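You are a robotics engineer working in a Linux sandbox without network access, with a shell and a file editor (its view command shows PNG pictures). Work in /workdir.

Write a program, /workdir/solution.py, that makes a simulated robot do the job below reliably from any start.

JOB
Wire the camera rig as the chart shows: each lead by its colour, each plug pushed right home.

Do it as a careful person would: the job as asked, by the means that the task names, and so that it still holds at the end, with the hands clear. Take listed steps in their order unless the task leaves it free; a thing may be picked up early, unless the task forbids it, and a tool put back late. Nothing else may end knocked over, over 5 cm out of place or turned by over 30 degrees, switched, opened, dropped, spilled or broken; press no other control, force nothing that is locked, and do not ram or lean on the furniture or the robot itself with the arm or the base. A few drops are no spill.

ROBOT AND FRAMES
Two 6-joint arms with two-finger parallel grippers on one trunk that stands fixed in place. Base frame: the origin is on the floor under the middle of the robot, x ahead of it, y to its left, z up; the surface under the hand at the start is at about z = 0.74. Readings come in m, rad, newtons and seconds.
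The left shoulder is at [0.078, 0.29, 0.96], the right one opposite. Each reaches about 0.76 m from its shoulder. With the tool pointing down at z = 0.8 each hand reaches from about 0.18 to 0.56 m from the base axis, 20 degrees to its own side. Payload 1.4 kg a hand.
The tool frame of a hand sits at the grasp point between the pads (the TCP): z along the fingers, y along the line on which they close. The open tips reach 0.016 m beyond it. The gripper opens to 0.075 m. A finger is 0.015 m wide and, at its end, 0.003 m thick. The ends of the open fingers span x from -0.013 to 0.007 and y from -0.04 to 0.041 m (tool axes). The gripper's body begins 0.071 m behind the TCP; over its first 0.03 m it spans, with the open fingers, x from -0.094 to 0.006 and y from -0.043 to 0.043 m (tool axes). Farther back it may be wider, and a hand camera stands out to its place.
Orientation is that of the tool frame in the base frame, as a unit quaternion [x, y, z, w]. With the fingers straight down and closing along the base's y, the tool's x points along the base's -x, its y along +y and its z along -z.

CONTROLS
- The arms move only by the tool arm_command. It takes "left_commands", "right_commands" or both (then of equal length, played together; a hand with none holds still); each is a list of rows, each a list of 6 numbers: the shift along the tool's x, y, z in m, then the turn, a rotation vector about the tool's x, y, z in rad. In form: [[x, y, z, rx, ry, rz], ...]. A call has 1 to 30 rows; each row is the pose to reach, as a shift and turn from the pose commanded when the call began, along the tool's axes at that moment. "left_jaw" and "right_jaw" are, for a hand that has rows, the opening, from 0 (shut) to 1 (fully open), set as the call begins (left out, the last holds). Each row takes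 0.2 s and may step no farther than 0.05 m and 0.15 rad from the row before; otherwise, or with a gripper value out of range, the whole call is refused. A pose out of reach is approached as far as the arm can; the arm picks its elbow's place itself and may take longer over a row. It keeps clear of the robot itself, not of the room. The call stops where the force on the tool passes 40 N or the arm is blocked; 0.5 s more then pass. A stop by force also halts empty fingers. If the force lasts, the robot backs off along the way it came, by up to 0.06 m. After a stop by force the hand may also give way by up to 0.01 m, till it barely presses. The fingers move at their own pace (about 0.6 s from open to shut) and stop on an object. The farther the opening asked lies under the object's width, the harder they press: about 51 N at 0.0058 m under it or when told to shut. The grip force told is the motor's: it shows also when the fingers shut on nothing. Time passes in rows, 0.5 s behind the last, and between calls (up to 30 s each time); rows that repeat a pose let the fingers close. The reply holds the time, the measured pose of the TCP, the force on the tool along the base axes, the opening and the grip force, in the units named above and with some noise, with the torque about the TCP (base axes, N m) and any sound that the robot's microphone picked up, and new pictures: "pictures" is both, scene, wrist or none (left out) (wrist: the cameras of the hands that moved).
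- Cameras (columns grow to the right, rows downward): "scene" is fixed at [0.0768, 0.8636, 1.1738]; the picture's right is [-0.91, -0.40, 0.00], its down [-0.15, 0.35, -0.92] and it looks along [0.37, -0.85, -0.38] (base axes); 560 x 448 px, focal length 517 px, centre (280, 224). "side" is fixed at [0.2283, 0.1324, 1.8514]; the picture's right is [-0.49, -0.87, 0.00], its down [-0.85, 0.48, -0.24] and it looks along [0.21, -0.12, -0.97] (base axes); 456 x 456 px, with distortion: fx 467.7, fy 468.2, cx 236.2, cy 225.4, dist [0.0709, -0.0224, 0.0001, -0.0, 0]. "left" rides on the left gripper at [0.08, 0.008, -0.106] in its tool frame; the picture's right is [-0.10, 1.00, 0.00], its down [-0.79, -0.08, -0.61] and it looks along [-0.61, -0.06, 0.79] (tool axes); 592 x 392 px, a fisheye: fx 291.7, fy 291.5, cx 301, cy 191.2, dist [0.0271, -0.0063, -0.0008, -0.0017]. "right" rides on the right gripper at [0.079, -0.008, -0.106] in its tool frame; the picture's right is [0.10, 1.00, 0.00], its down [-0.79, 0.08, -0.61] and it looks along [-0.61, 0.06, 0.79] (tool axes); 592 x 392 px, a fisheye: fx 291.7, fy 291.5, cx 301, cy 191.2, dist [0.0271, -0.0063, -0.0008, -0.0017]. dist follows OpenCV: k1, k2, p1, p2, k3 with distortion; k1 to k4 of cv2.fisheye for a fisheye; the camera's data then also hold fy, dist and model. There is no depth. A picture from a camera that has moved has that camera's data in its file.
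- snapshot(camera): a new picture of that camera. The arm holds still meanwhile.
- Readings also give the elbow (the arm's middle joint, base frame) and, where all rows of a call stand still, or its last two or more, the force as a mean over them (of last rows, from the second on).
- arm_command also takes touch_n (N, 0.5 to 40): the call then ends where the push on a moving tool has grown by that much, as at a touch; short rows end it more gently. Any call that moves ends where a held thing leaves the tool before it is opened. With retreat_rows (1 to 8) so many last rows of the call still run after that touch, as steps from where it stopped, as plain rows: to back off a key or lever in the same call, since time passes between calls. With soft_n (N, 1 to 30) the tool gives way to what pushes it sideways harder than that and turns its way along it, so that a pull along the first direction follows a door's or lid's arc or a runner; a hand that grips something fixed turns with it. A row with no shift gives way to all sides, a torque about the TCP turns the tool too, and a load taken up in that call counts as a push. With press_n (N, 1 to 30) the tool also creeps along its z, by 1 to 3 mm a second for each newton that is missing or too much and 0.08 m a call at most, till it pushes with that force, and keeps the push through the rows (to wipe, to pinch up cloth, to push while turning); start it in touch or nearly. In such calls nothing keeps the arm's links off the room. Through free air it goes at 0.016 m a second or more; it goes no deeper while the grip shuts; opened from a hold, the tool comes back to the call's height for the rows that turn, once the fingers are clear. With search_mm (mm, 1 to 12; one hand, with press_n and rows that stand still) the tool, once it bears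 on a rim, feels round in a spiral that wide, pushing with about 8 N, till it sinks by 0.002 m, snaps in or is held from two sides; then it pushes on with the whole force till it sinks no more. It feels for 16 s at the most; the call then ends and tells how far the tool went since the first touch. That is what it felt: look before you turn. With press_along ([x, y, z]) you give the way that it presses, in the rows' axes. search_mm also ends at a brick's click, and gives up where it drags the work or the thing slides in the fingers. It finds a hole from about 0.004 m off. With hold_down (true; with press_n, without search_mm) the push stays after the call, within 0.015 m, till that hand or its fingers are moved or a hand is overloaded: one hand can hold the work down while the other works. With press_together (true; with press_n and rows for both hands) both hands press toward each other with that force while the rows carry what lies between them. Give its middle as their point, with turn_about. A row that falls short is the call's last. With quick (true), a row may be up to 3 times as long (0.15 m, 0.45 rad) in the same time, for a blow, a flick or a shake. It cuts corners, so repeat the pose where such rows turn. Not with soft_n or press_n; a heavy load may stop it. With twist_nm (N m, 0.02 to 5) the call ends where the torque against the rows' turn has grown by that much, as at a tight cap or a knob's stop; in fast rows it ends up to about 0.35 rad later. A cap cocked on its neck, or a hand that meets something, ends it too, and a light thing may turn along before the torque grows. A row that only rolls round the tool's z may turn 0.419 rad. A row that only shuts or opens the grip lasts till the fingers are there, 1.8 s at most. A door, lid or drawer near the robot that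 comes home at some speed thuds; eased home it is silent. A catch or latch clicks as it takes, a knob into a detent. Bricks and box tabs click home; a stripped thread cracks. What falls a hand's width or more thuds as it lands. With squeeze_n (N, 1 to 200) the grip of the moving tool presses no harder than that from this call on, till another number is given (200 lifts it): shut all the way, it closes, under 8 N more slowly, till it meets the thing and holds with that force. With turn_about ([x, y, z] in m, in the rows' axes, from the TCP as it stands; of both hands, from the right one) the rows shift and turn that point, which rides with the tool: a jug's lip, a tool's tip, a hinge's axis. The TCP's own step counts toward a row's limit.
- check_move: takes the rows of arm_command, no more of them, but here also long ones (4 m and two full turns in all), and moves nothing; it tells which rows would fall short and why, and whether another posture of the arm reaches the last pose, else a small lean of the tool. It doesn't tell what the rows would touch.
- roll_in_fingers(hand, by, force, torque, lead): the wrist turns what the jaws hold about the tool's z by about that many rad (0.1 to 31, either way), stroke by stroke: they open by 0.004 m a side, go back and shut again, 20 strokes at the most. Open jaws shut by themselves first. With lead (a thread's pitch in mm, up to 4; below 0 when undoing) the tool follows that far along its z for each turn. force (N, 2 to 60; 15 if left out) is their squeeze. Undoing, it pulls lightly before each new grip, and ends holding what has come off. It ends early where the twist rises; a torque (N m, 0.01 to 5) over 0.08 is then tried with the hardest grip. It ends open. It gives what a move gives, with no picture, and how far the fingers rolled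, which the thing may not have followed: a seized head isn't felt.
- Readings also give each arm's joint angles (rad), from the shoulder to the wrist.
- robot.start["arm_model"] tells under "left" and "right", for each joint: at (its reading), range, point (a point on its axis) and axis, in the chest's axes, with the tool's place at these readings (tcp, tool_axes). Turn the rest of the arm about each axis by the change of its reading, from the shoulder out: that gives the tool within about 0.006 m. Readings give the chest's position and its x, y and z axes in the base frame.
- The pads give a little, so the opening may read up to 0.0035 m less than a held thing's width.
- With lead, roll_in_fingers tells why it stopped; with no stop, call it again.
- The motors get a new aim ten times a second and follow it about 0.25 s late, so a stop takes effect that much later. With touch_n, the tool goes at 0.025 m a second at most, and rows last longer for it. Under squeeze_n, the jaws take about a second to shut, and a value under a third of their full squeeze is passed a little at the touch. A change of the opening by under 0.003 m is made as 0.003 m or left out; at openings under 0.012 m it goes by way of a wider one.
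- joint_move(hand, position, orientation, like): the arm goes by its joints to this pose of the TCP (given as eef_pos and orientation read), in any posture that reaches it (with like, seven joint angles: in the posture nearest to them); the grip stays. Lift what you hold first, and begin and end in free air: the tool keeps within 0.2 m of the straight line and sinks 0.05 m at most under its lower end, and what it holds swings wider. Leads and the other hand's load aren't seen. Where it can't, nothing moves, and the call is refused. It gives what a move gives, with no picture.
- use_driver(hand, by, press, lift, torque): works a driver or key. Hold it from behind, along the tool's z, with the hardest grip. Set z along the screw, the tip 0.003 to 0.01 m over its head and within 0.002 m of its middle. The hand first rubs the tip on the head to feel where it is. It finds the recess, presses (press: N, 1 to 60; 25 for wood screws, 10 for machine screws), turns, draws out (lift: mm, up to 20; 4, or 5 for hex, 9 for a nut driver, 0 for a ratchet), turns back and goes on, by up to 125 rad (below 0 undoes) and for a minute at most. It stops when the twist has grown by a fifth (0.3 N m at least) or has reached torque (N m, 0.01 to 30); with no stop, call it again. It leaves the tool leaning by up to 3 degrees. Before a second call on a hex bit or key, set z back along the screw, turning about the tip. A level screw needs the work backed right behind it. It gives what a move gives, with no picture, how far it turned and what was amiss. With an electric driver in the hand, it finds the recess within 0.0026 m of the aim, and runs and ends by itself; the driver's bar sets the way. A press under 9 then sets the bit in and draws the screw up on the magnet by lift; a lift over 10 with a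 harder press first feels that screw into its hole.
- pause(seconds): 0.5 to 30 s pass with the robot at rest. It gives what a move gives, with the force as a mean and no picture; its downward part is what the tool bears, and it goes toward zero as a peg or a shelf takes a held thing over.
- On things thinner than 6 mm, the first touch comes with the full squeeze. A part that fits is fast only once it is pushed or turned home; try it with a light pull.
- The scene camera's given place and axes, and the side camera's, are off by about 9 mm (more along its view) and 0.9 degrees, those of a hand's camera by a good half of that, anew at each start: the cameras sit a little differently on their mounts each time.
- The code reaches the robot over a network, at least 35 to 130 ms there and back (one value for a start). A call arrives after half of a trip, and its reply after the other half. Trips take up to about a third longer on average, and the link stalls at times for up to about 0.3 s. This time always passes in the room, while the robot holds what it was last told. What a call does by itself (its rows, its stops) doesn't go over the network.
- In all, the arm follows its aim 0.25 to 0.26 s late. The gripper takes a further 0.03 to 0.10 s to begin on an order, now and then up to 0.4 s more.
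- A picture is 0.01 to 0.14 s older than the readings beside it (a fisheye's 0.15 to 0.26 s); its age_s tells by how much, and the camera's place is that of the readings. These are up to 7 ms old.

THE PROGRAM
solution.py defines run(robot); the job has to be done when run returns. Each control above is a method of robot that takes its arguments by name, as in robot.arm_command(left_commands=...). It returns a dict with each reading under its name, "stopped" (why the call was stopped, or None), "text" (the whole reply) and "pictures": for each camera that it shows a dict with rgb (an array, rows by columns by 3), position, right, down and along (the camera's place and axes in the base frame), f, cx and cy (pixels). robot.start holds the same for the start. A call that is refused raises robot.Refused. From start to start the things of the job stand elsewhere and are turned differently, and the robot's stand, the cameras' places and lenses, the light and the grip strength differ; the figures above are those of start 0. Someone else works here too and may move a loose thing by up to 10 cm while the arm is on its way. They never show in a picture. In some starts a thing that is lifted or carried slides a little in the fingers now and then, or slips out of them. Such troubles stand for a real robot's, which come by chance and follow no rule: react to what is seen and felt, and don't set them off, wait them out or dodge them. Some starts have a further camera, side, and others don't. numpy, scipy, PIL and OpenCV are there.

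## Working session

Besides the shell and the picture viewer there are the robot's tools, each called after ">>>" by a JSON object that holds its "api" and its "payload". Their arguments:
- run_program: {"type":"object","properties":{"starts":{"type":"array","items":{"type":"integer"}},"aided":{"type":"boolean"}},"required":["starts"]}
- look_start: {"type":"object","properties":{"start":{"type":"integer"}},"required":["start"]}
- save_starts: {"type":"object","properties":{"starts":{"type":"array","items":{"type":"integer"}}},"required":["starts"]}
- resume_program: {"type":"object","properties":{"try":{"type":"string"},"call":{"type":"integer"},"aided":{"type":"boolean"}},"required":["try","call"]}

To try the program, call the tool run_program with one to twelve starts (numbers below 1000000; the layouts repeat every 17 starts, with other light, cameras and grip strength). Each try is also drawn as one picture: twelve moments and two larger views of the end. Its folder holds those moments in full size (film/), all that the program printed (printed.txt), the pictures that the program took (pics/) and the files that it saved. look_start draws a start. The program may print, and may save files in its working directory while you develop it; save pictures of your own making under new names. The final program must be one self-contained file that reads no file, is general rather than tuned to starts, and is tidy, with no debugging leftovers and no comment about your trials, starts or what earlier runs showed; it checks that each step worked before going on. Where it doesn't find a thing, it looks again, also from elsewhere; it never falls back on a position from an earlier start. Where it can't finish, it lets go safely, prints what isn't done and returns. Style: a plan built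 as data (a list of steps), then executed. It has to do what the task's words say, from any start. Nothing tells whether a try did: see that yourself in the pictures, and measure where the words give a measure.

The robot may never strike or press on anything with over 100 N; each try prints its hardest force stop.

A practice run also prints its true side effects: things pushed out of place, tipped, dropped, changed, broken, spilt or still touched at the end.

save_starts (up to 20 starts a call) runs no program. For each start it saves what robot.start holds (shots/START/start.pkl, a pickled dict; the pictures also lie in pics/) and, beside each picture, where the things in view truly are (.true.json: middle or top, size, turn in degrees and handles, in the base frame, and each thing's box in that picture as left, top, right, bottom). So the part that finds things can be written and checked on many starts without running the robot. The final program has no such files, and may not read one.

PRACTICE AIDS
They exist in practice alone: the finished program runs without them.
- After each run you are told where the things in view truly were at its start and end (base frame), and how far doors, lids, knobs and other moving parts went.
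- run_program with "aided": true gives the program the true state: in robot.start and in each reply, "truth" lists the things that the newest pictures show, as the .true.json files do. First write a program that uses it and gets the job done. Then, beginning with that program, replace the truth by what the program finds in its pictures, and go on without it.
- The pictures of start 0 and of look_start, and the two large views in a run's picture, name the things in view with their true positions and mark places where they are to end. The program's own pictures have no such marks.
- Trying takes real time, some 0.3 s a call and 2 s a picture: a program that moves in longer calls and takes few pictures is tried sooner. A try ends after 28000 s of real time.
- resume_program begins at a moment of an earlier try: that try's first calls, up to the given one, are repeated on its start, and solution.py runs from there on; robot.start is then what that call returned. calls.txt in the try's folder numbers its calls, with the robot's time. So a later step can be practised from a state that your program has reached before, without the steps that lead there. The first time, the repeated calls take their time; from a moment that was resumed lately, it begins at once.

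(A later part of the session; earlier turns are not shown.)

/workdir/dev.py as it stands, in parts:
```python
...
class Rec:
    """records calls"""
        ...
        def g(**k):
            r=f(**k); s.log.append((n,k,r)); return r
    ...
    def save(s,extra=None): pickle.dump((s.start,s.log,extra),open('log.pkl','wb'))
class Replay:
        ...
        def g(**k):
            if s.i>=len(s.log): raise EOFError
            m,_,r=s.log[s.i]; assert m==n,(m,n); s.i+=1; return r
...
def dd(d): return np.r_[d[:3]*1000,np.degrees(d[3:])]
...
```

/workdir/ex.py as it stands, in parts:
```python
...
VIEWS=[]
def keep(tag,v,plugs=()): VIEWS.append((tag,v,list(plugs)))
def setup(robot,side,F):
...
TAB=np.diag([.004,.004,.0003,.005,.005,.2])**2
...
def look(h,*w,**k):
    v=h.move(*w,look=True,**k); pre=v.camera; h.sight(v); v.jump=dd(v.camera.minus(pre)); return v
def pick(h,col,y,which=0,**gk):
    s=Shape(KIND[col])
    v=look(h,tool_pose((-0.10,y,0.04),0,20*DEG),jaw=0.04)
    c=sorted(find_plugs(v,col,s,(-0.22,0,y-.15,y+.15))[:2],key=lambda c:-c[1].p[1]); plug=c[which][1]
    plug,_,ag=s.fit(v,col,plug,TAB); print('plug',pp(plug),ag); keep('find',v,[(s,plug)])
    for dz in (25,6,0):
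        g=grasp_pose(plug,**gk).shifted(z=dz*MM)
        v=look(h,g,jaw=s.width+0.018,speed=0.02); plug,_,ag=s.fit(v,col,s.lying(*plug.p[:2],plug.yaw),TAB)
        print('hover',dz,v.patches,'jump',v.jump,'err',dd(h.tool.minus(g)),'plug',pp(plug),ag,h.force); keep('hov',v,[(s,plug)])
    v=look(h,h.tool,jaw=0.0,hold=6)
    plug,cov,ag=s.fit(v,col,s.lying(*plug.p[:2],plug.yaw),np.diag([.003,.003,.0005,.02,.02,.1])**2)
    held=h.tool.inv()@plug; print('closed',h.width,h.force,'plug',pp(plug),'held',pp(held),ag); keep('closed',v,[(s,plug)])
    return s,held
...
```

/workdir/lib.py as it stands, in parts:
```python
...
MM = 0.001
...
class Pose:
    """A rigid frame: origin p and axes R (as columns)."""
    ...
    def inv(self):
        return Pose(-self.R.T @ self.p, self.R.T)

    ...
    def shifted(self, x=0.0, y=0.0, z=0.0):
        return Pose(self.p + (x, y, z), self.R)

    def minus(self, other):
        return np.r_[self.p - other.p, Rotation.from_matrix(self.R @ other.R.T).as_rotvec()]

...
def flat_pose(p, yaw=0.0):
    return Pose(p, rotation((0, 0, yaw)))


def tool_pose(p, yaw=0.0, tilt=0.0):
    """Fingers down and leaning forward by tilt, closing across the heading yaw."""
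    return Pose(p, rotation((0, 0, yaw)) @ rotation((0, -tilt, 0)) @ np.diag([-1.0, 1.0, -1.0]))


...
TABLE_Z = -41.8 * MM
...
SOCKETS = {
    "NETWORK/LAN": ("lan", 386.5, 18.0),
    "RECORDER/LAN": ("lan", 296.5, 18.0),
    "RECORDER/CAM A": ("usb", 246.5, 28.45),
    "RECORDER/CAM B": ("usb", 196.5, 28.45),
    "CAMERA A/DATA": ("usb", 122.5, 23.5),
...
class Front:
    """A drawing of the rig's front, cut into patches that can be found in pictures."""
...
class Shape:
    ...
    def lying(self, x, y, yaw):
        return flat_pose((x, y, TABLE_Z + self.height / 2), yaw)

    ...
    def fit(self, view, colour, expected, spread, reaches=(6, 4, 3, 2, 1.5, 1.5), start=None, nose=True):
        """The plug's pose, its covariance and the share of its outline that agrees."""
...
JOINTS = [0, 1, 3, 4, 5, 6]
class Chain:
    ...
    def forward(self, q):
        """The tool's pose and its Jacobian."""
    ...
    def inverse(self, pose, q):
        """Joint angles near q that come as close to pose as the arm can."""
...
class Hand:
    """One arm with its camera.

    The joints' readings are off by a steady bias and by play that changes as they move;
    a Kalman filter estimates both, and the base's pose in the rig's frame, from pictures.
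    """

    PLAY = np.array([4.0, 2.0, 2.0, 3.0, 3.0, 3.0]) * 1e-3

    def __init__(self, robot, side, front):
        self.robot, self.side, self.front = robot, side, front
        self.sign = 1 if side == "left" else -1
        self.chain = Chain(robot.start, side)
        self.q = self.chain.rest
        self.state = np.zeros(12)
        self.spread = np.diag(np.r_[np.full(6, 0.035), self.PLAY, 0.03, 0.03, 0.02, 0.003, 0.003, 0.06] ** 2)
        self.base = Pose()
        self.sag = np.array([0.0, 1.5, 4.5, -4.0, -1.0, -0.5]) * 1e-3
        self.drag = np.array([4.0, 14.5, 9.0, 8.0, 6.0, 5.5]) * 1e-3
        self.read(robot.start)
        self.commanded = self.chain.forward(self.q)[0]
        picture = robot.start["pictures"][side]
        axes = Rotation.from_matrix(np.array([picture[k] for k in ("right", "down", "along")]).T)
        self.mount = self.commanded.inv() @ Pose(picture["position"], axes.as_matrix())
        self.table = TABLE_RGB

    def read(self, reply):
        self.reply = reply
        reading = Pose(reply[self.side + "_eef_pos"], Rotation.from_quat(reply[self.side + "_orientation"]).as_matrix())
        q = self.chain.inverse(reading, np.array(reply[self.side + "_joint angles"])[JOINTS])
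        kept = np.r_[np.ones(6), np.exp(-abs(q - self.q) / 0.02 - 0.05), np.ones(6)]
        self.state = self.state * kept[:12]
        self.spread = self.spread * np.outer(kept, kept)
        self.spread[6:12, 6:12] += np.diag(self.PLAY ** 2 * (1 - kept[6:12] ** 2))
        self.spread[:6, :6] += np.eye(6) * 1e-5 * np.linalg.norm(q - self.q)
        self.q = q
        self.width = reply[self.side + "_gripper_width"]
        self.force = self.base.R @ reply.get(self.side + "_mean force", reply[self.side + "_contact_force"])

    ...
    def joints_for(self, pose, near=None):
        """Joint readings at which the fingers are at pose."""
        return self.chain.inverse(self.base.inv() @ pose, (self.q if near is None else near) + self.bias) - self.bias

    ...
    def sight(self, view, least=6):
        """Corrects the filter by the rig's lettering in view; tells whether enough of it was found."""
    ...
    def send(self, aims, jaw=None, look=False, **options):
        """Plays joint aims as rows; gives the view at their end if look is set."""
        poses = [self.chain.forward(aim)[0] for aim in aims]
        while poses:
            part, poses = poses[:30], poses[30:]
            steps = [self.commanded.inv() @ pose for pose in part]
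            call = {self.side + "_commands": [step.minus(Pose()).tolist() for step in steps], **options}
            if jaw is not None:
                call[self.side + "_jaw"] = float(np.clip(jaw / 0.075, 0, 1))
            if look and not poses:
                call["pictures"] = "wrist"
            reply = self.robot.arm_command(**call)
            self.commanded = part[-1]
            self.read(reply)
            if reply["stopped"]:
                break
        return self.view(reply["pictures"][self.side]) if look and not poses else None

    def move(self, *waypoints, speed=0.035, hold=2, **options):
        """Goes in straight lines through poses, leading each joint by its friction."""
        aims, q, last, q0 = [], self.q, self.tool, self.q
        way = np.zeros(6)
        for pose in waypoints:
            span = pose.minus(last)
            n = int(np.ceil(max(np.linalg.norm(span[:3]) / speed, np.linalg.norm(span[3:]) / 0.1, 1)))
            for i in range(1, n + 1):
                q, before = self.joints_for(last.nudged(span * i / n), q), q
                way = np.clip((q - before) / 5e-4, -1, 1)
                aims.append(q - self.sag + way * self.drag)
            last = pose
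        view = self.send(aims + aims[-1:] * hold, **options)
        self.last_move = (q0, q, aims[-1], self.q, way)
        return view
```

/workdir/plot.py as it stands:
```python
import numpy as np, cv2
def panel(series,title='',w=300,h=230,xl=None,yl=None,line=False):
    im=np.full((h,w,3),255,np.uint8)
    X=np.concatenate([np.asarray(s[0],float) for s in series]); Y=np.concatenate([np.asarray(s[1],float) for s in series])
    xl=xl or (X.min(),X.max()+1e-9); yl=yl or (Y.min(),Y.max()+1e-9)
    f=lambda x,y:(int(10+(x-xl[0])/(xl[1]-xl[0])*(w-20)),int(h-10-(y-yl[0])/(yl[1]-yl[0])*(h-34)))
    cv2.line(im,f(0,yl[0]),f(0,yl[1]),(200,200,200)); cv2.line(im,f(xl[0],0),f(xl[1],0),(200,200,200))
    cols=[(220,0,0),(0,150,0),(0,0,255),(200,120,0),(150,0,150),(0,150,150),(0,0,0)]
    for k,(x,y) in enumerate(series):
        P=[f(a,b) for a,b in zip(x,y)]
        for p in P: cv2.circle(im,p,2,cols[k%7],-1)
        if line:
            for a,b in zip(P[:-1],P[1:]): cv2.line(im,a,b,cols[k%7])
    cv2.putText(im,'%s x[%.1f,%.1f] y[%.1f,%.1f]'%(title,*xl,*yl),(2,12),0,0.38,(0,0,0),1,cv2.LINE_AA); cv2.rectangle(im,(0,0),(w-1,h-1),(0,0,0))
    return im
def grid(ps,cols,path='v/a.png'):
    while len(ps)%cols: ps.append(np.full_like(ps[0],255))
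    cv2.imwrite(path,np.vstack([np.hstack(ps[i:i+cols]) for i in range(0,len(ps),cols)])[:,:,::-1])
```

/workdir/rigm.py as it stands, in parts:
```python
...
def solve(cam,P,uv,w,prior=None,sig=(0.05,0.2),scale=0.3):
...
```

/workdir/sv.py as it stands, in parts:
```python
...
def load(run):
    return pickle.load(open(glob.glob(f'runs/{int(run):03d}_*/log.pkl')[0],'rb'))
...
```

View /workdir/v/a.png

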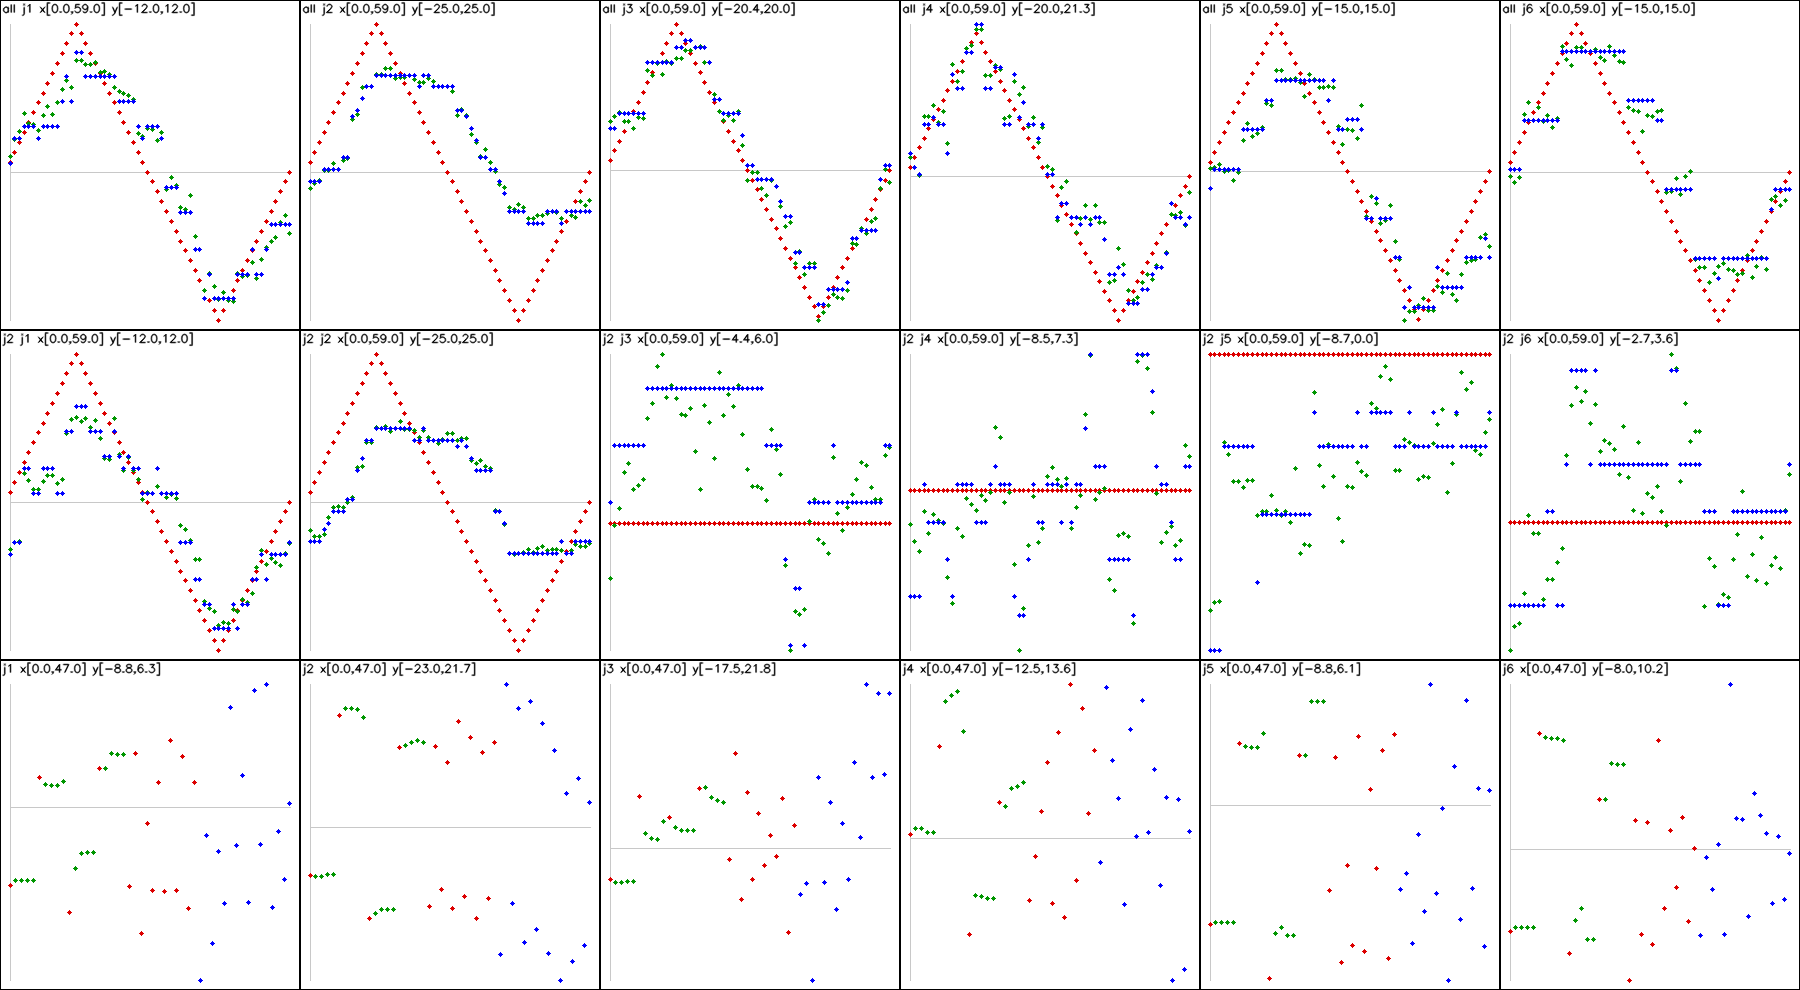

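```bash
cd /workdir; cat > solution.py <<'E'
import sys; sys.path.insert(0,'/workdir')
from ex import *
def run(robot):
    robot=Rec(robot); D=[]
    try: go(robot,D)
    finally: robot.save(D)
def go(robot,D):
    F=Front(); rng=np.random.default_rng(0)
    h=Hand(robot,'left',F)
    h.move(tool_pose((0.46,0.19,0.81),0,27*DEG),jaw=0.016)
    def do(tag,rows,**k):
        r=robot.arm_command(left_commands=rows,**k); D.append((tag,np.array(r['left_joint angles'])[JOINTS],r['t'],r['left_eef_pos'],r['left_contact_force']))
    Z=[0.0]*6
    for i in range(20): do('zero',[Z])
    for i in range(10): do('zero8',[Z]*8)
    for i in range(20): do('1e-5',[[1e-5*(-1)**i,0,0,0,0,0]])
    for i in range(20): do('2e-4',[[2e-4*(-1)**i,0,0,0,0,0]])
    for i in range(20): do('1e-3',[[1e-3*(-1)**i,0,0,0,0,0]])
    for i in range(20): do('rot3e-3',[[0,0,0,0,0,3e-3*(-1)**i]])
    for i in range(20): do('1e-3 and back',[[1e-3,0,0,0,0,0],Z,Z])
    for i in range(20): do('1e-3 touch',[[1e-3*(-1)**i,0,0,0,0,0]],touch_n=20)
    for i in range(20): do('1e-3 x8',[[1e-3*(-1)**i*(k+1)/8,0,0,0,0,0] for k in range(8)])
    for i in range(20): do('10mm',[[0,1e-2*(-1)**i,0,0,0,0]])
    for i in range(10):
        r=robot.pause(seconds=2); D.append(('pause',np.array(r['left_joint angles'])[JOINTS],r['t'],r['left_eef_pos'],r['left_contact_force']))
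E
```

```text
(no output)
```

>>> {"api": "run_program", "payload": {"starts": [0], "aided": true}}

```text
start 0: the program ran to its end; ended at 235 s after 201 calls; force stops 0; side effects: none; picture: runs/009_start0/film.png
truly, at the start (base frame, m): white lead middle [0.351, 0.457, 0.743]; white plug middle [0.471, 0.445, 0.747], turned -108.0 degrees; white plug middle [0.456, 0.397, 0.747], turned -108.0 degrees; red lead middle [0.331, 0.251, 0.743]; red plug middle [0.441, 0.293, 0.746], turned -80.0 degrees; red plug middle [0.45, 0.244, 0.746], turned -80.0 degrees; green lead middle [0.268, 0.178, 0.743]; green plug middle [0.388, 0.183, 0.746], turned -98.0 degrees; green plug middle [0.379, 0.135, 0.746], turned -101.0 degrees; yellow lead middle [0.364, 0.003, 0.744]; yellow plug middle [0.484, 0.027, 0.746], turned -90.0 degrees; yellow plug middle [0.481, -0.022, 0.746], turned -91.0 degrees; purple lead middle [0.342, -0.048, 0.744]; purple plug middle [0.461, -0.072, 0.746], turned -108.0 degrees; purple plug middle [0.441, -0.117, 0.746], turned -114.0 degrees; black lead middle [0.289, -0.21, 0.743]
truly, at the end (base frame, m): white lead middle [0.351, 0.457, 0.743]; white plug middle [0.471, 0.445, 0.747], turned -108.0 degrees; white plug middle [0.456, 0.397, 0.747], turned -108.0 degrees; red lead middle [0.331, 0.251, 0.743]; red plug middle [0.441, 0.293, 0.746], turned -80.0 degrees; red plug middle [0.45, 0.244, 0.746], turned -80.0 degrees; green lead middle [0.268, 0.178, 0.743]; green plug middle [0.388, 0.183, 0.746], turned -98.0 degrees; green plug middle [0.379, 0.135, 0.746], turned -101.0 degrees; yellow lead middle [0.364, 0.003, 0.744]; yellow plug middle [0.484, 0.027, 0.746], turned -90.0 degrees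; yellow plug middle [0.481, -0.022, 0.746], turned -91.0 degrees; purple lead middle [0.342, -0.048, 0.744]; purple plug middle [0.461, -0.072, 0.746], turned -108.0 degrees; purple plug middle [0.441, -0.117, 0.746], turned -114.0 degrees; black lead middle [0.289, -0.21, 0.743]
```

```bash
cd /workdir; python - <<'E'
from dev import *
from plot import *
st,log,D=pickle.load(open(f'runs/009_start0/log.pkl','rb'))
T=np.array([x[0] for x in D]); q=np.array([x[1] for x in D]); q=(q-q[0])*1e3; tags=list(dict.fromkeys(T)); print(tags)
t=np.array([x[2] for x in D]); print([np.diff(t[T==k]).mean().round(2) for k in tags])
grid([panel([(np.flatnonzero(T==t),q[T==t,j]) for t in tags],f'j{j+1}',w=900,h=220,line=True) for j in range(6)],2)
E
```

```text
[np.str_('zero'), np.str_('zero8'), np.str_('1e-5'), np.str_('2e-4'), np.str_('1e-3'), np.str_('rot3e-3'), np.str_('1e-3 and back'), np.str_('1e-3 touch'), np.str_('1e-3 x8'), np.str_('10mm'), np.str_('pause')]
[np.float64(0.82), np.float64(2.22), np.float64(0.82), np.float64(0.82), np.float64(0.82), np.float64(0.82), np.float64(1.22), np.float64(0.82), np.float64(2.21), np.float64(0.82), np.float64(2.61)]
```

View /workdir/v/a.png

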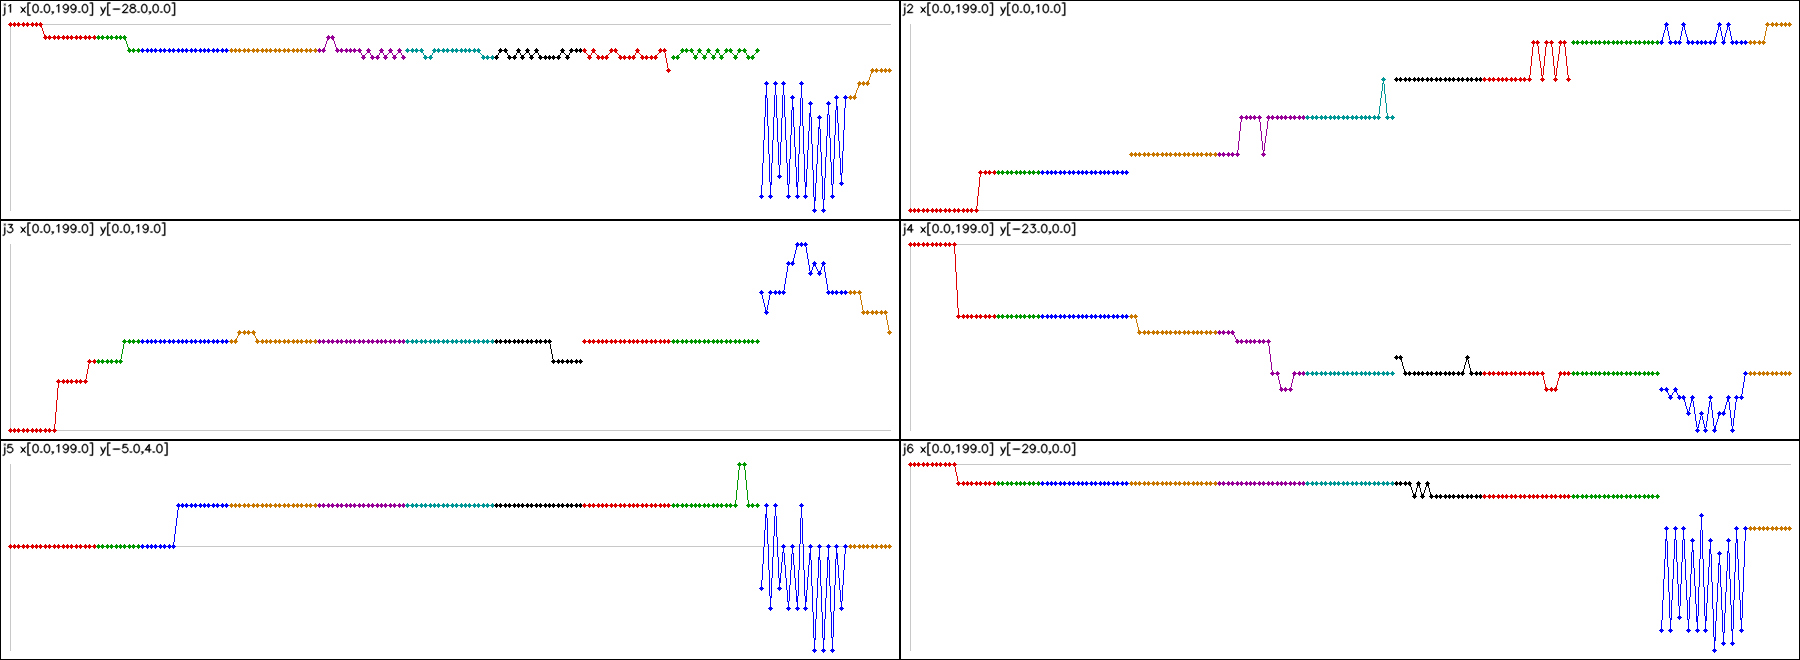

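```bash
cd /workdir; python - <<'E'
from dev import *
from plot import *
ps=[]
for s in (0,1):
    st,log,D=pickle.load(open(f'runs/007_start{s}/log.pkl','rb'))
    for side in('left','right'):
        d=[x for x in D if x[0]==side and x[6]]
        q=np.array([x[4] for x in d]); qb=np.array([x[1] for x in d])
        E=[];B=[]
        for x in d:
            (cam,cov,n),e,sl=x[6]; m=cam.minus(e); B.append(np.linalg.solve(sl[:,:6],m))
            lever=np.array([.145,0,-.07]); E.append(np.r_[m[:3]+np.cross(m[3:],lever),m[3:]])
        E=np.array(E)*1e3;B=np.array(B)*1e3; print(s,side,n,'cart std',E.std(0),'joint std',B.std(0))
        ps.append(panel([((q[:,0]-q[0,0])*1e3,E[:,1])],'y vs q1',line=True))
        ps.append(panel([((q-qb)[:,0]*1e3,B[:,0])],'b1 vs dq1'))
        ps.append(panel([((q-qb)[:,4]*1e3,B[:,4])],'b5 vs dq5'))
        ps.append(panel([((q-qb)[:,5]*1e3,B[:,5])],'b6 vs dq6'))
        ps.append(panel([((q-qb)[:,3]*1e3,B[:,3])],'b4 vs dq4'))
        ps.append(panel([(np.arange(len(E)),E[:,k]) for k in (0,2)],'x,z',line=True))
grid(ps,6)
E
```

```text
0 left 33 cart std [0.53 1.2  0.68 1.33 1.84 2.82] joint std [2.86 1.84 1.94 2.25 1.71 1.01]
0 right 34 cart std [0.6  1.11 0.62 1.12 2.41 2.65] joint std [2.64 1.39 1.55 2.07 1.69 1.39]
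1 left 33 cart std [0.47 1.14 0.47 1.53 1.84 2.7 ] joint std [2.68 1.35 1.32 2.12 1.48 1.21]
1 right 39 cart std [0.49 1.05 0.31 1.27 1.29 2.45] joint std [2.46 0.85 1.32 1.59 1.37 0.91]
```

View /workdir/v/a.png

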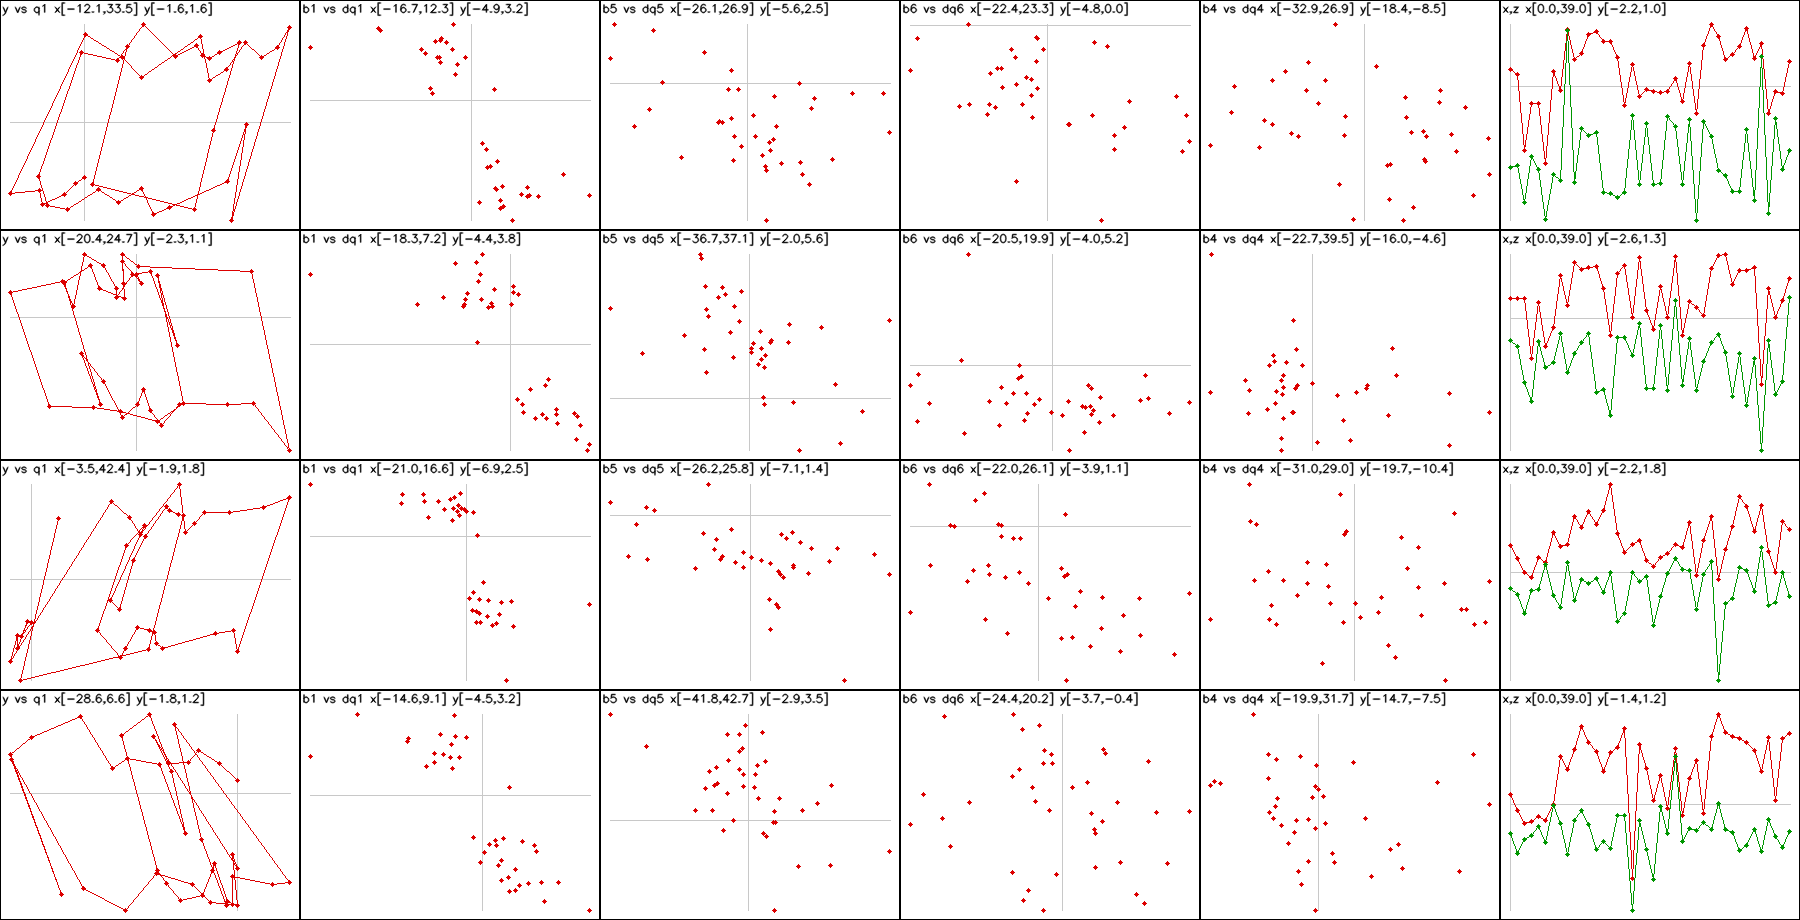

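```bash
cd /workdir; python - <<'E'
from dev import *
from plot import *
ps=[]
for s in (0,1):
    st,log,D=pickle.load(open(f'runs/007_start{s}/log.pkl','rb'))
    for side in('left','right'):
        d=[x for x in D if x[0]==side and x[6]]
        q=np.array([x[4] for x in d]); qb=np.array([x[1] for x in d]); e=np.array([x[3] for x in d])-q
        E=[];B=[]
        for x in d:
            (cam,cov,n),ee,sl=x[6]; m=cam.minus(ee); B.append(np.linalg.solve(sl[:,:6],m))
            lever=np.array([.145,0,-.07]); E.append(np.r_[m[:3]+np.cross(m[3:],lever),m[3:]])
        E=np.array(E)*1e3;B=np.array(B)*1e3
        for j in range(6): ps.append(panel([(e[:,j]*1e3,B[:,j]-B[:,j].mean())],f'b{j+1} vs e'))
        for name,A in (('e',e*1e3),('sign dq',np.tanh((q-qb)/1e-3))):
            A=np.c_[A,np.ones(len(A))]; c=np.linalg.lstsq(A,E[:,:3],rcond=None)[0]; print(s,side,name,(E[:,:3]-A@c).std(0),c[:6].T.ravel())
grid(ps,6)
E
```

```text
0 left e [0.32 0.48 0.34] [ 0.1   0.02  0.02 -0.   -0.01 -0.03  0.31 -0.    0.01  0.01 -0.05 -0.03 -0.01  0.05  0.02  0.02 -0.01  0.  ]
0 left sign dq [0.27 0.29 0.34] [ 0.38  0.17  0.14 -0.01  0.05  0.03  1.21 -0.15 -0.03  0.01  0.01  0.14  0.04  0.6   0.13  0.01  0.07  0.01]
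0 right e [0.39 0.55 0.3 ] [ 0.07  0.02  0.02  0.01 -0.   -0.01 -0.3  -0.01  0.02  0.02  0.04  0.03 -0.03  0.04  0.03  0.   -0.01  0.  ]
0 right sign dq [0.36 0.49 0.29] [ 0.26  0.21  0.28  0.07 -0.01  0.04 -1.12  0.07 -0.08  0.01  0.15  0.01 -0.1   0.51  0.13  0.02 -0.09  0.02]
1 left e [0.28 0.48 0.35] [ 0.08  0.01  0.01  0.03 -0.02 -0.01  0.26  0.01 -0.02 -0.01 -0.06 -0.01  0.    0.02  0.02  0.01 -0.    0.  ]
1 left sign dq [0.29 0.49 0.29] [ 0.31  0.2   0.09  0.16 -0.01  0.04  1.18  0.06 -0.15 -0.08 -0.11 -0.02  0.07  0.39 -0.    0.12 -0.03 -0.04]
1 right e [0.31 0.59 0.21] [ 0.09  0.01  0.02  0.01 -0.01 -0.02 -0.26  0.01 -0.02  0.03  0.05  0.04 -0.02  0.02  0.01  0.01 -0.01 -0.01]
1 right sign dq [0.23 0.44 0.21] [ 0.37  0.15  0.15 -0.   -0.    0.06 -1.02 -0.01  0.07  0.1   0.08 -0.1  -0.03  0.23  0.1  -0.   -0.02 -0.01]
```

View /workdir/v/a.png

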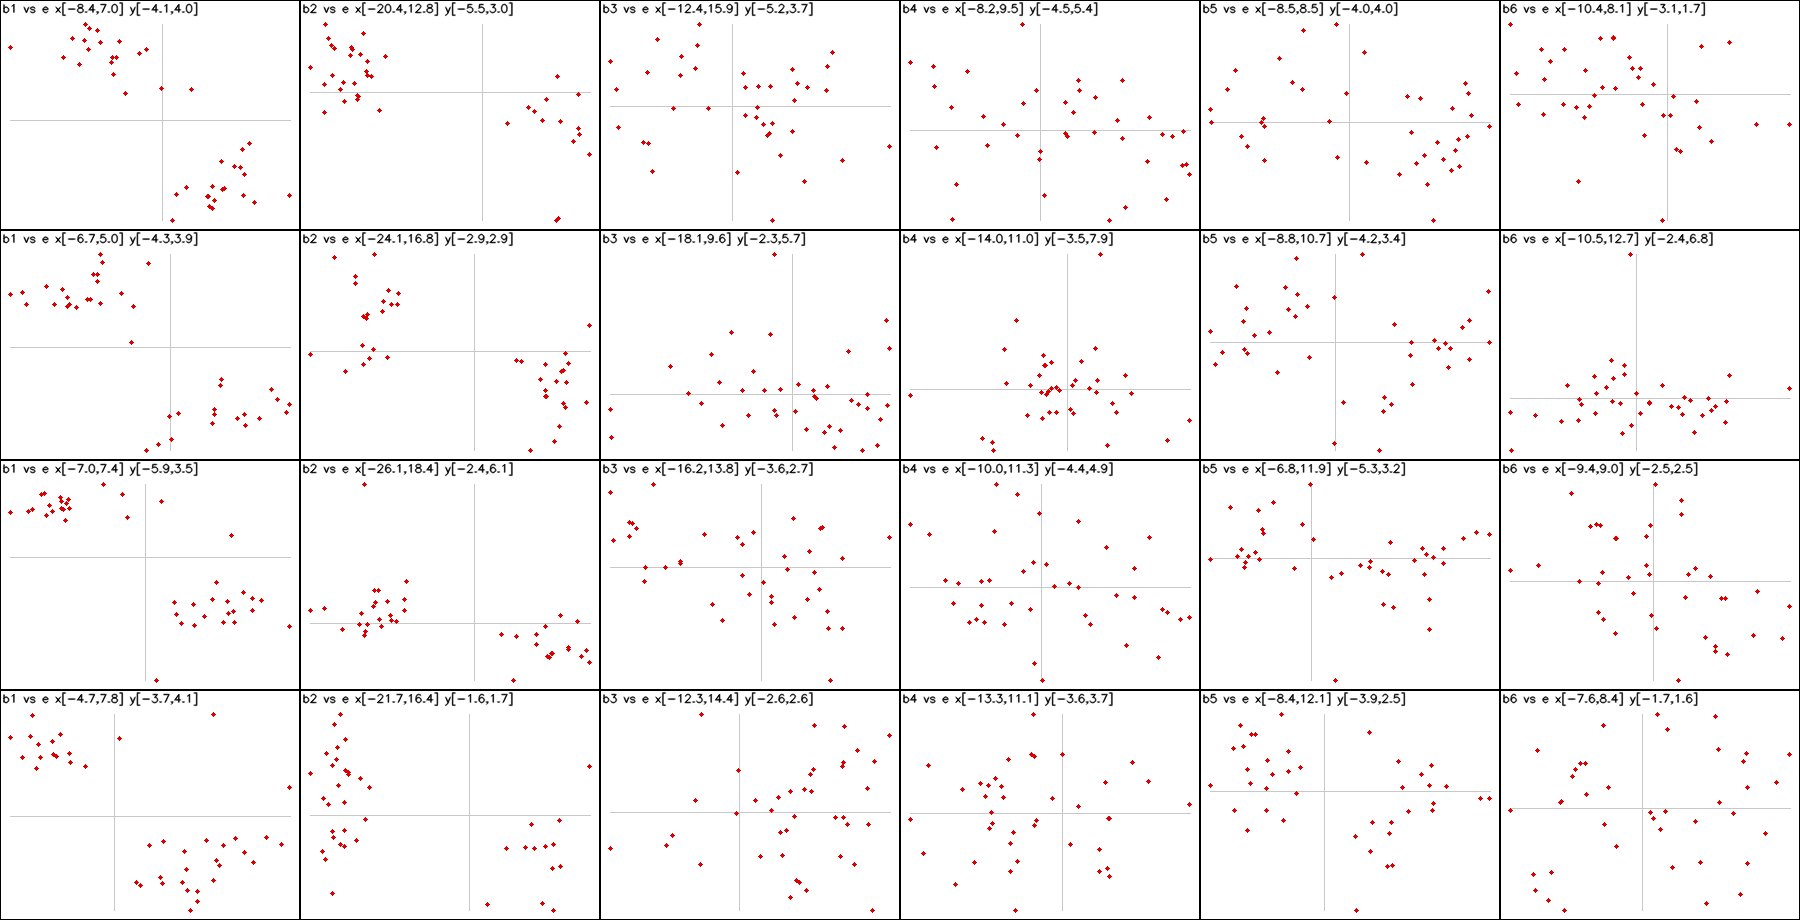

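```bash
cd /workdir; python - <<'E'
s=open('lib.py').read()
s=s.replace("""    PLAY = np.array([4.0, 2.0, 2.0, 3.0, 3.0, 3.0]) * 1e-3
""","""    PLAY = np.array([2.0, 2.0, 2.0, 3.0, 2.5, 2.5]) * 1e-3
    BACKLASH = np.array([2.8, 1.1, 0.5, 0.5, 0.5, 0.5]) * 1e-3
    STIFFNESS = np.array([80.0, 80.0, 80.0, 10.0, 10.0, 10.0])
""")
s=s.replace("""        self.q = self.chain.rest
""","""        self.q = self.motors = self.chain.rest
""")
s=s.replace("""np.array([0.0, 1.5, 4.5, -4.0, -1.0, -0.5]) * 1e-3""","np.array([0.0, 2.5, 1.5, -1.2, -0.6, 0.3]) * 1e-3")
s=s.replace("""np.array([4.0, 14.5, 9.0, 8.0, 6.0, 5.5]) * 1e-3""","np.array([3.0, 13.0, 6.5, 5.0, 4.8, 4.0]) * 1e-3 + self.BACKLASH")
s=s.replace("""        q = self.chain.inverse(reading, np.array(reply[self.side + "_joint angles"])[JOINTS])
""","""        counts = np.array(reply[self.side + "_joint angles"])[JOINTS]
        tool, slopes = self.chain.forward(counts)
        weights = np.repeat([0.12 * MM, 0.0008], 3) ** -2
        normal = slopes.T @ (weights[:, None] * slopes) + np.eye(6) / 0.0006 ** 2
        self.motors = counts + np.linalg.solve(normal, slopes.T @ (weights * reading.minus(tool)))
        q = np.clip(self.q, self.motors - self.BACKLASH, self.motors + self.BACKLASH)
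""")
s=s.replace("""            self.commanded = part[-1]
""","""            self.commanded, self.aim = part[-1], aims[-1]
""")
s=s.replace("""    def move(self, *waypoints,""","""    def lead_for(self, force, point):
        \"\"\"How far the joints' aims must lead for the tool to press with force at point.\"\"\"
        tool, slopes = self.chain.forward(self.q + self.bias)
        force, arm = self.base.R.T @ force, self.base.inv() @ point - tool.p
        return slopes.T @ np.r_[force, np.cross(arm, force)] / self.STIFFNESS

    def move(self, *waypoints,""")
open('lib.py','w').write(s)
s=open('ex.py').read()
s=s.replace("""        v=look(h,g,jaw=s.width+0.018,speed=0.02); plug,_,ag=s.fit(v,col,s.lying(*plug.p[:2],plug.yaw),TAB)""","""        g=g.shifted(z=plug.p[2]-TABLE_Z-s.height/2)
        v=look(h,g,jaw=s.width+0.018,speed=0.02); plug,_,ag=s.fit(v,col,flat_pose(plug.p,plug.yaw),np.diag([.006,.004,.004,.005,.005,.1])**2)""")
s=s.replace("s.lying(*plug.p[:2],plug.yaw),np.diag([.003,.003,.0005,.02,.02,.1])**2)","flat_pose(plug.p,plug.yaw),np.diag([.003,.003,.0003,.01,.01,.1])**2)")
open('ex.py','w').write(s)
E
cat > solution.py <<'E'
import sys; sys.path.insert(0,'/workdir')
from ex import *
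def run(robot):
    robot=Rec(robot)
    try: go(robot)
    finally: robot.save(VIEWS)
def go(robot):
    F=Front(); h=setup(robot,'left',F); rng=np.random.default_rng(0)
    for col,yy,name in (('green',0.16,'RECORDER/CAM B'),('yellow',0.03,'CAMERA A/SYNC')):
        s,held=pick(h,col,yy)
        sock=np.array([0,SOCKETS[name][1]*MM,0])
        aim=lambda d,y=0,z=0:Pose(sock+[-s.nose+d*MM,y*MM,z*MM])@held.inv()
        nose=lambda:(h.tool@held@np.array([s.nose,0,0])-sock)*1000
        def truth(): return [t['centre'] for t in h.reply['truth'] if t['name']==col+' plug' and t['centre'][2]>.76]
        def jab(mm,force=0):
            a=h.q-h.sag; a[3]-=h.drag[3]+mm*MM/0.22
            a=a+h.lead_for(np.array([force,0,0.]),sock)
            v=h.send([h.aim+(a-h.aim)*f for f in (.33,.66,1,1,1)],look=True); h.sight(v); return v
        v=look(h,h.tool.shifted(z=0.04),aim(-12,0,-10),speed=0.025); print('pre',nose(),truth())
        v=look(h,aim(-5,0,-10)); print('pre',nose(),truth())
        v=jab(12); n=nose(); print('touch',n,h.force,truth()); keep('touch',v,[(s,h.tool@held)])
        ray=(h.tool@held).p-v.camera.p; held=h.tool.inv()@(h.tool@held).shifted(*(ray*(-n[0]*MM/ray[0])))
        keep('touch2',v,[(s,h.tool@held)])
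        for i in range(28):
            y,z=rng.uniform(-1.2,1.2,2)
            if nose()[0]>1: h.move(aim(-8,*nose()[1:]),speed=0.004)
            look(h,aim(-3,y,z-0.9),speed=0.004); a=nose()
            v=jab(-a[0]+6); b=nose(); v=jab(2,2.5); c=nose()
            print('peck',col,np.array([y,z]),a,b,c,h.force,truth(),[l for l in h.reply['text'].split('\n') if not l.startswith(('left','right','chest','t:'))]); keep('peck',v,[(s,h.tool@held)])
            if i>=20 and c[0]>1.5: break
        for f in (2,4,6,9,12,15,20,25):
            q=h.joints_for(h.tool.shifted(x=0.001)); a=q-h.sag+np.sign(q-h.q)*h.drag+h.lead_for(np.array([f,0,0.]),sock)
            v=h.send([h.aim+(a-h.aim)*f for f in (.33,.66,1,1,1)],look=True); h.sight(v)
            print('push',f,nose(),dd((h.tool@held).minus(Pose()))[3:],h.force,h.reply['left_ft_torque'],truth(),h.reply['stopped'],[l for l in h.reply['text'].split('\n') if not l.startswith(('left','right','chest','t:'))]); keep('push',v,[(s,h.tool@held)])
            print('    lead',(h.aim-h.motors)*1e3)
            if h.reply['stopped']: return
        a=h.q-h.sag; v=h.send([h.aim+(a-h.aim)*f for f in np.r_[1:9,8,8]/8],look=True); h.sight(v); print('relax',nose(),truth())
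        v=h.send([a]*4,jaw=s.width+0.012,look=True); h.sight(v); keep('open',v,[(s,Pose(sock))])
        v=look(h,h.tool.shifted(-0.005,0,0.04)); keep('up',v,[(s,Pose(sock))]); print(truth())
E
```

```text
(no output)
```

>>> {"api": "run_program", "payload": {"starts": [0], "aided": true}}

```text
start 0: the program crashed; ended at 12 s after 5 calls; force stops 0; side effects: none; picture: runs/010_start0/film.png
truly, at the start (base frame, m): white lead middle [0.351, 0.457, 0.743]; white plug middle [0.471, 0.445, 0.747], turned -108.0 degrees; white plug middle [0.456, 0.397, 0.747], turned -108.0 degrees; red lead middle [0.331, 0.251, 0.743]; red plug middle [0.441, 0.293, 0.746], turned -80.0 degrees; red plug middle [0.45, 0.244, 0.746], turned -80.0 degrees; green lead middle [0.268, 0.178, 0.743]; green plug middle [0.388, 0.183, 0.746], turned -98.0 degrees; green plug middle [0.379, 0.135, 0.746], turned -101.0 degrees; yellow lead middle [0.364, 0.003, 0.744]; yellow plug middle [0.484, 0.027, 0.746], turned -90.0 degrees; yellow plug middle [0.481, -0.022, 0.746], turned -91.0 degrees; purple lead middle [0.342, -0.048, 0.744]; purple plug middle [0.461, -0.072, 0.746], turned -108.0 degrees; purple plug middle [0.441, -0.117, 0.746], turned -114.0 degrees; black lead middle [0.289, -0.21, 0.743]
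truly, at the end (base frame, m): white lead middle [0.351, 0.457, 0.743]; white plug middle [0.471, 0.445, 0.747], turned -108.0 degrees; white plug middle [0.456, 0.397, 0.747], turned -108.0 degrees; red lead middle [0.331, 0.251, 0.743]; red plug middle [0.441, 0.293, 0.746], turned -80.0 degrees; red plug middle [0.45, 0.244, 0.746], turned -80.0 degrees; green lead middle [0.268, 0.178, 0.743]; green plug middle [0.388, 0.183, 0.746], turned -98.0 degrees; green plug middle [0.379, 0.135, 0.746], turned -101.0 degrees; yellow lead middle [0.364, 0.003, 0.744]; yellow plug middle [0.484, 0.027, 0.746], turned -90.0 degrees; yellow plug middle [0.481, -0.022, 0.746], turned -91.0 degrees; purple lead middle [0.342, -0.048, 0.744]; purple plug middle [0.461, -0.072, 0.746], turned -108.0 degrees; purple plug middle [0.441, -0.117, 0.746], turned -114.0 degrees; black lead middle [0.289, -0.21, 0.743]
mount [-4.09 -5.07 -0.09  0.23  0.05 -0.4 ] 0.9375
found True 25
survey 18 [ 2.84 -3.46  4.01 -1.04  0.68  0.03]
survey 39 [ 3.09  2.42  0.81  1.17  0.06 -0.27]
Traceback (most recent call last):
  File "solution.py", line 5, in run
    try: go(robot)
         ~~^^^^^^^
  File "solution.py", line 10, in go
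    s,held=pick(h,col,yy)
           ~~~~^^^^^^^^^^
  File "/workdir/ex.py", line 22, in pick
    c=sorted(find_plugs(v,col,s,(-0.22,0,y-.15,y+.15))[:2],key=lambda c:-c[1].p[1]); plug=c[which][1]
                                                                                          ~^^^^^^^
IndexError: list index out of range
```

```bash
cd /workdir; cat runs/010_start0/printed.txt
```

```text
mount [-4.09 -5.07 -0.09  0.23  0.05 -0.4 ] 0.9375
found True 25
survey 18 [ 2.84 -3.46  4.01 -1.04  0.68  0.03]
survey 39 [ 3.09  2.42  0.81  1.17  0.06 -0.27]
Traceback (most recent call last):
  File "solution.py", line 5, in run
    try: go(robot)
         ~~^^^^^^^
  File "solution.py", line 10, in go
    s,held=pick(h,col,yy)
           ~~~~^^^^^^^^^^
  File "/workdir/ex.py", line 22, in pick
    c=sorted(find_plugs(v,col,s,(-0.22,0,y-.15,y+.15))[:2],key=lambda c:-c[1].p[1]); plug=c[which][1]
                                                                                          ~^^^^^^^
IndexError: list index out of range
```

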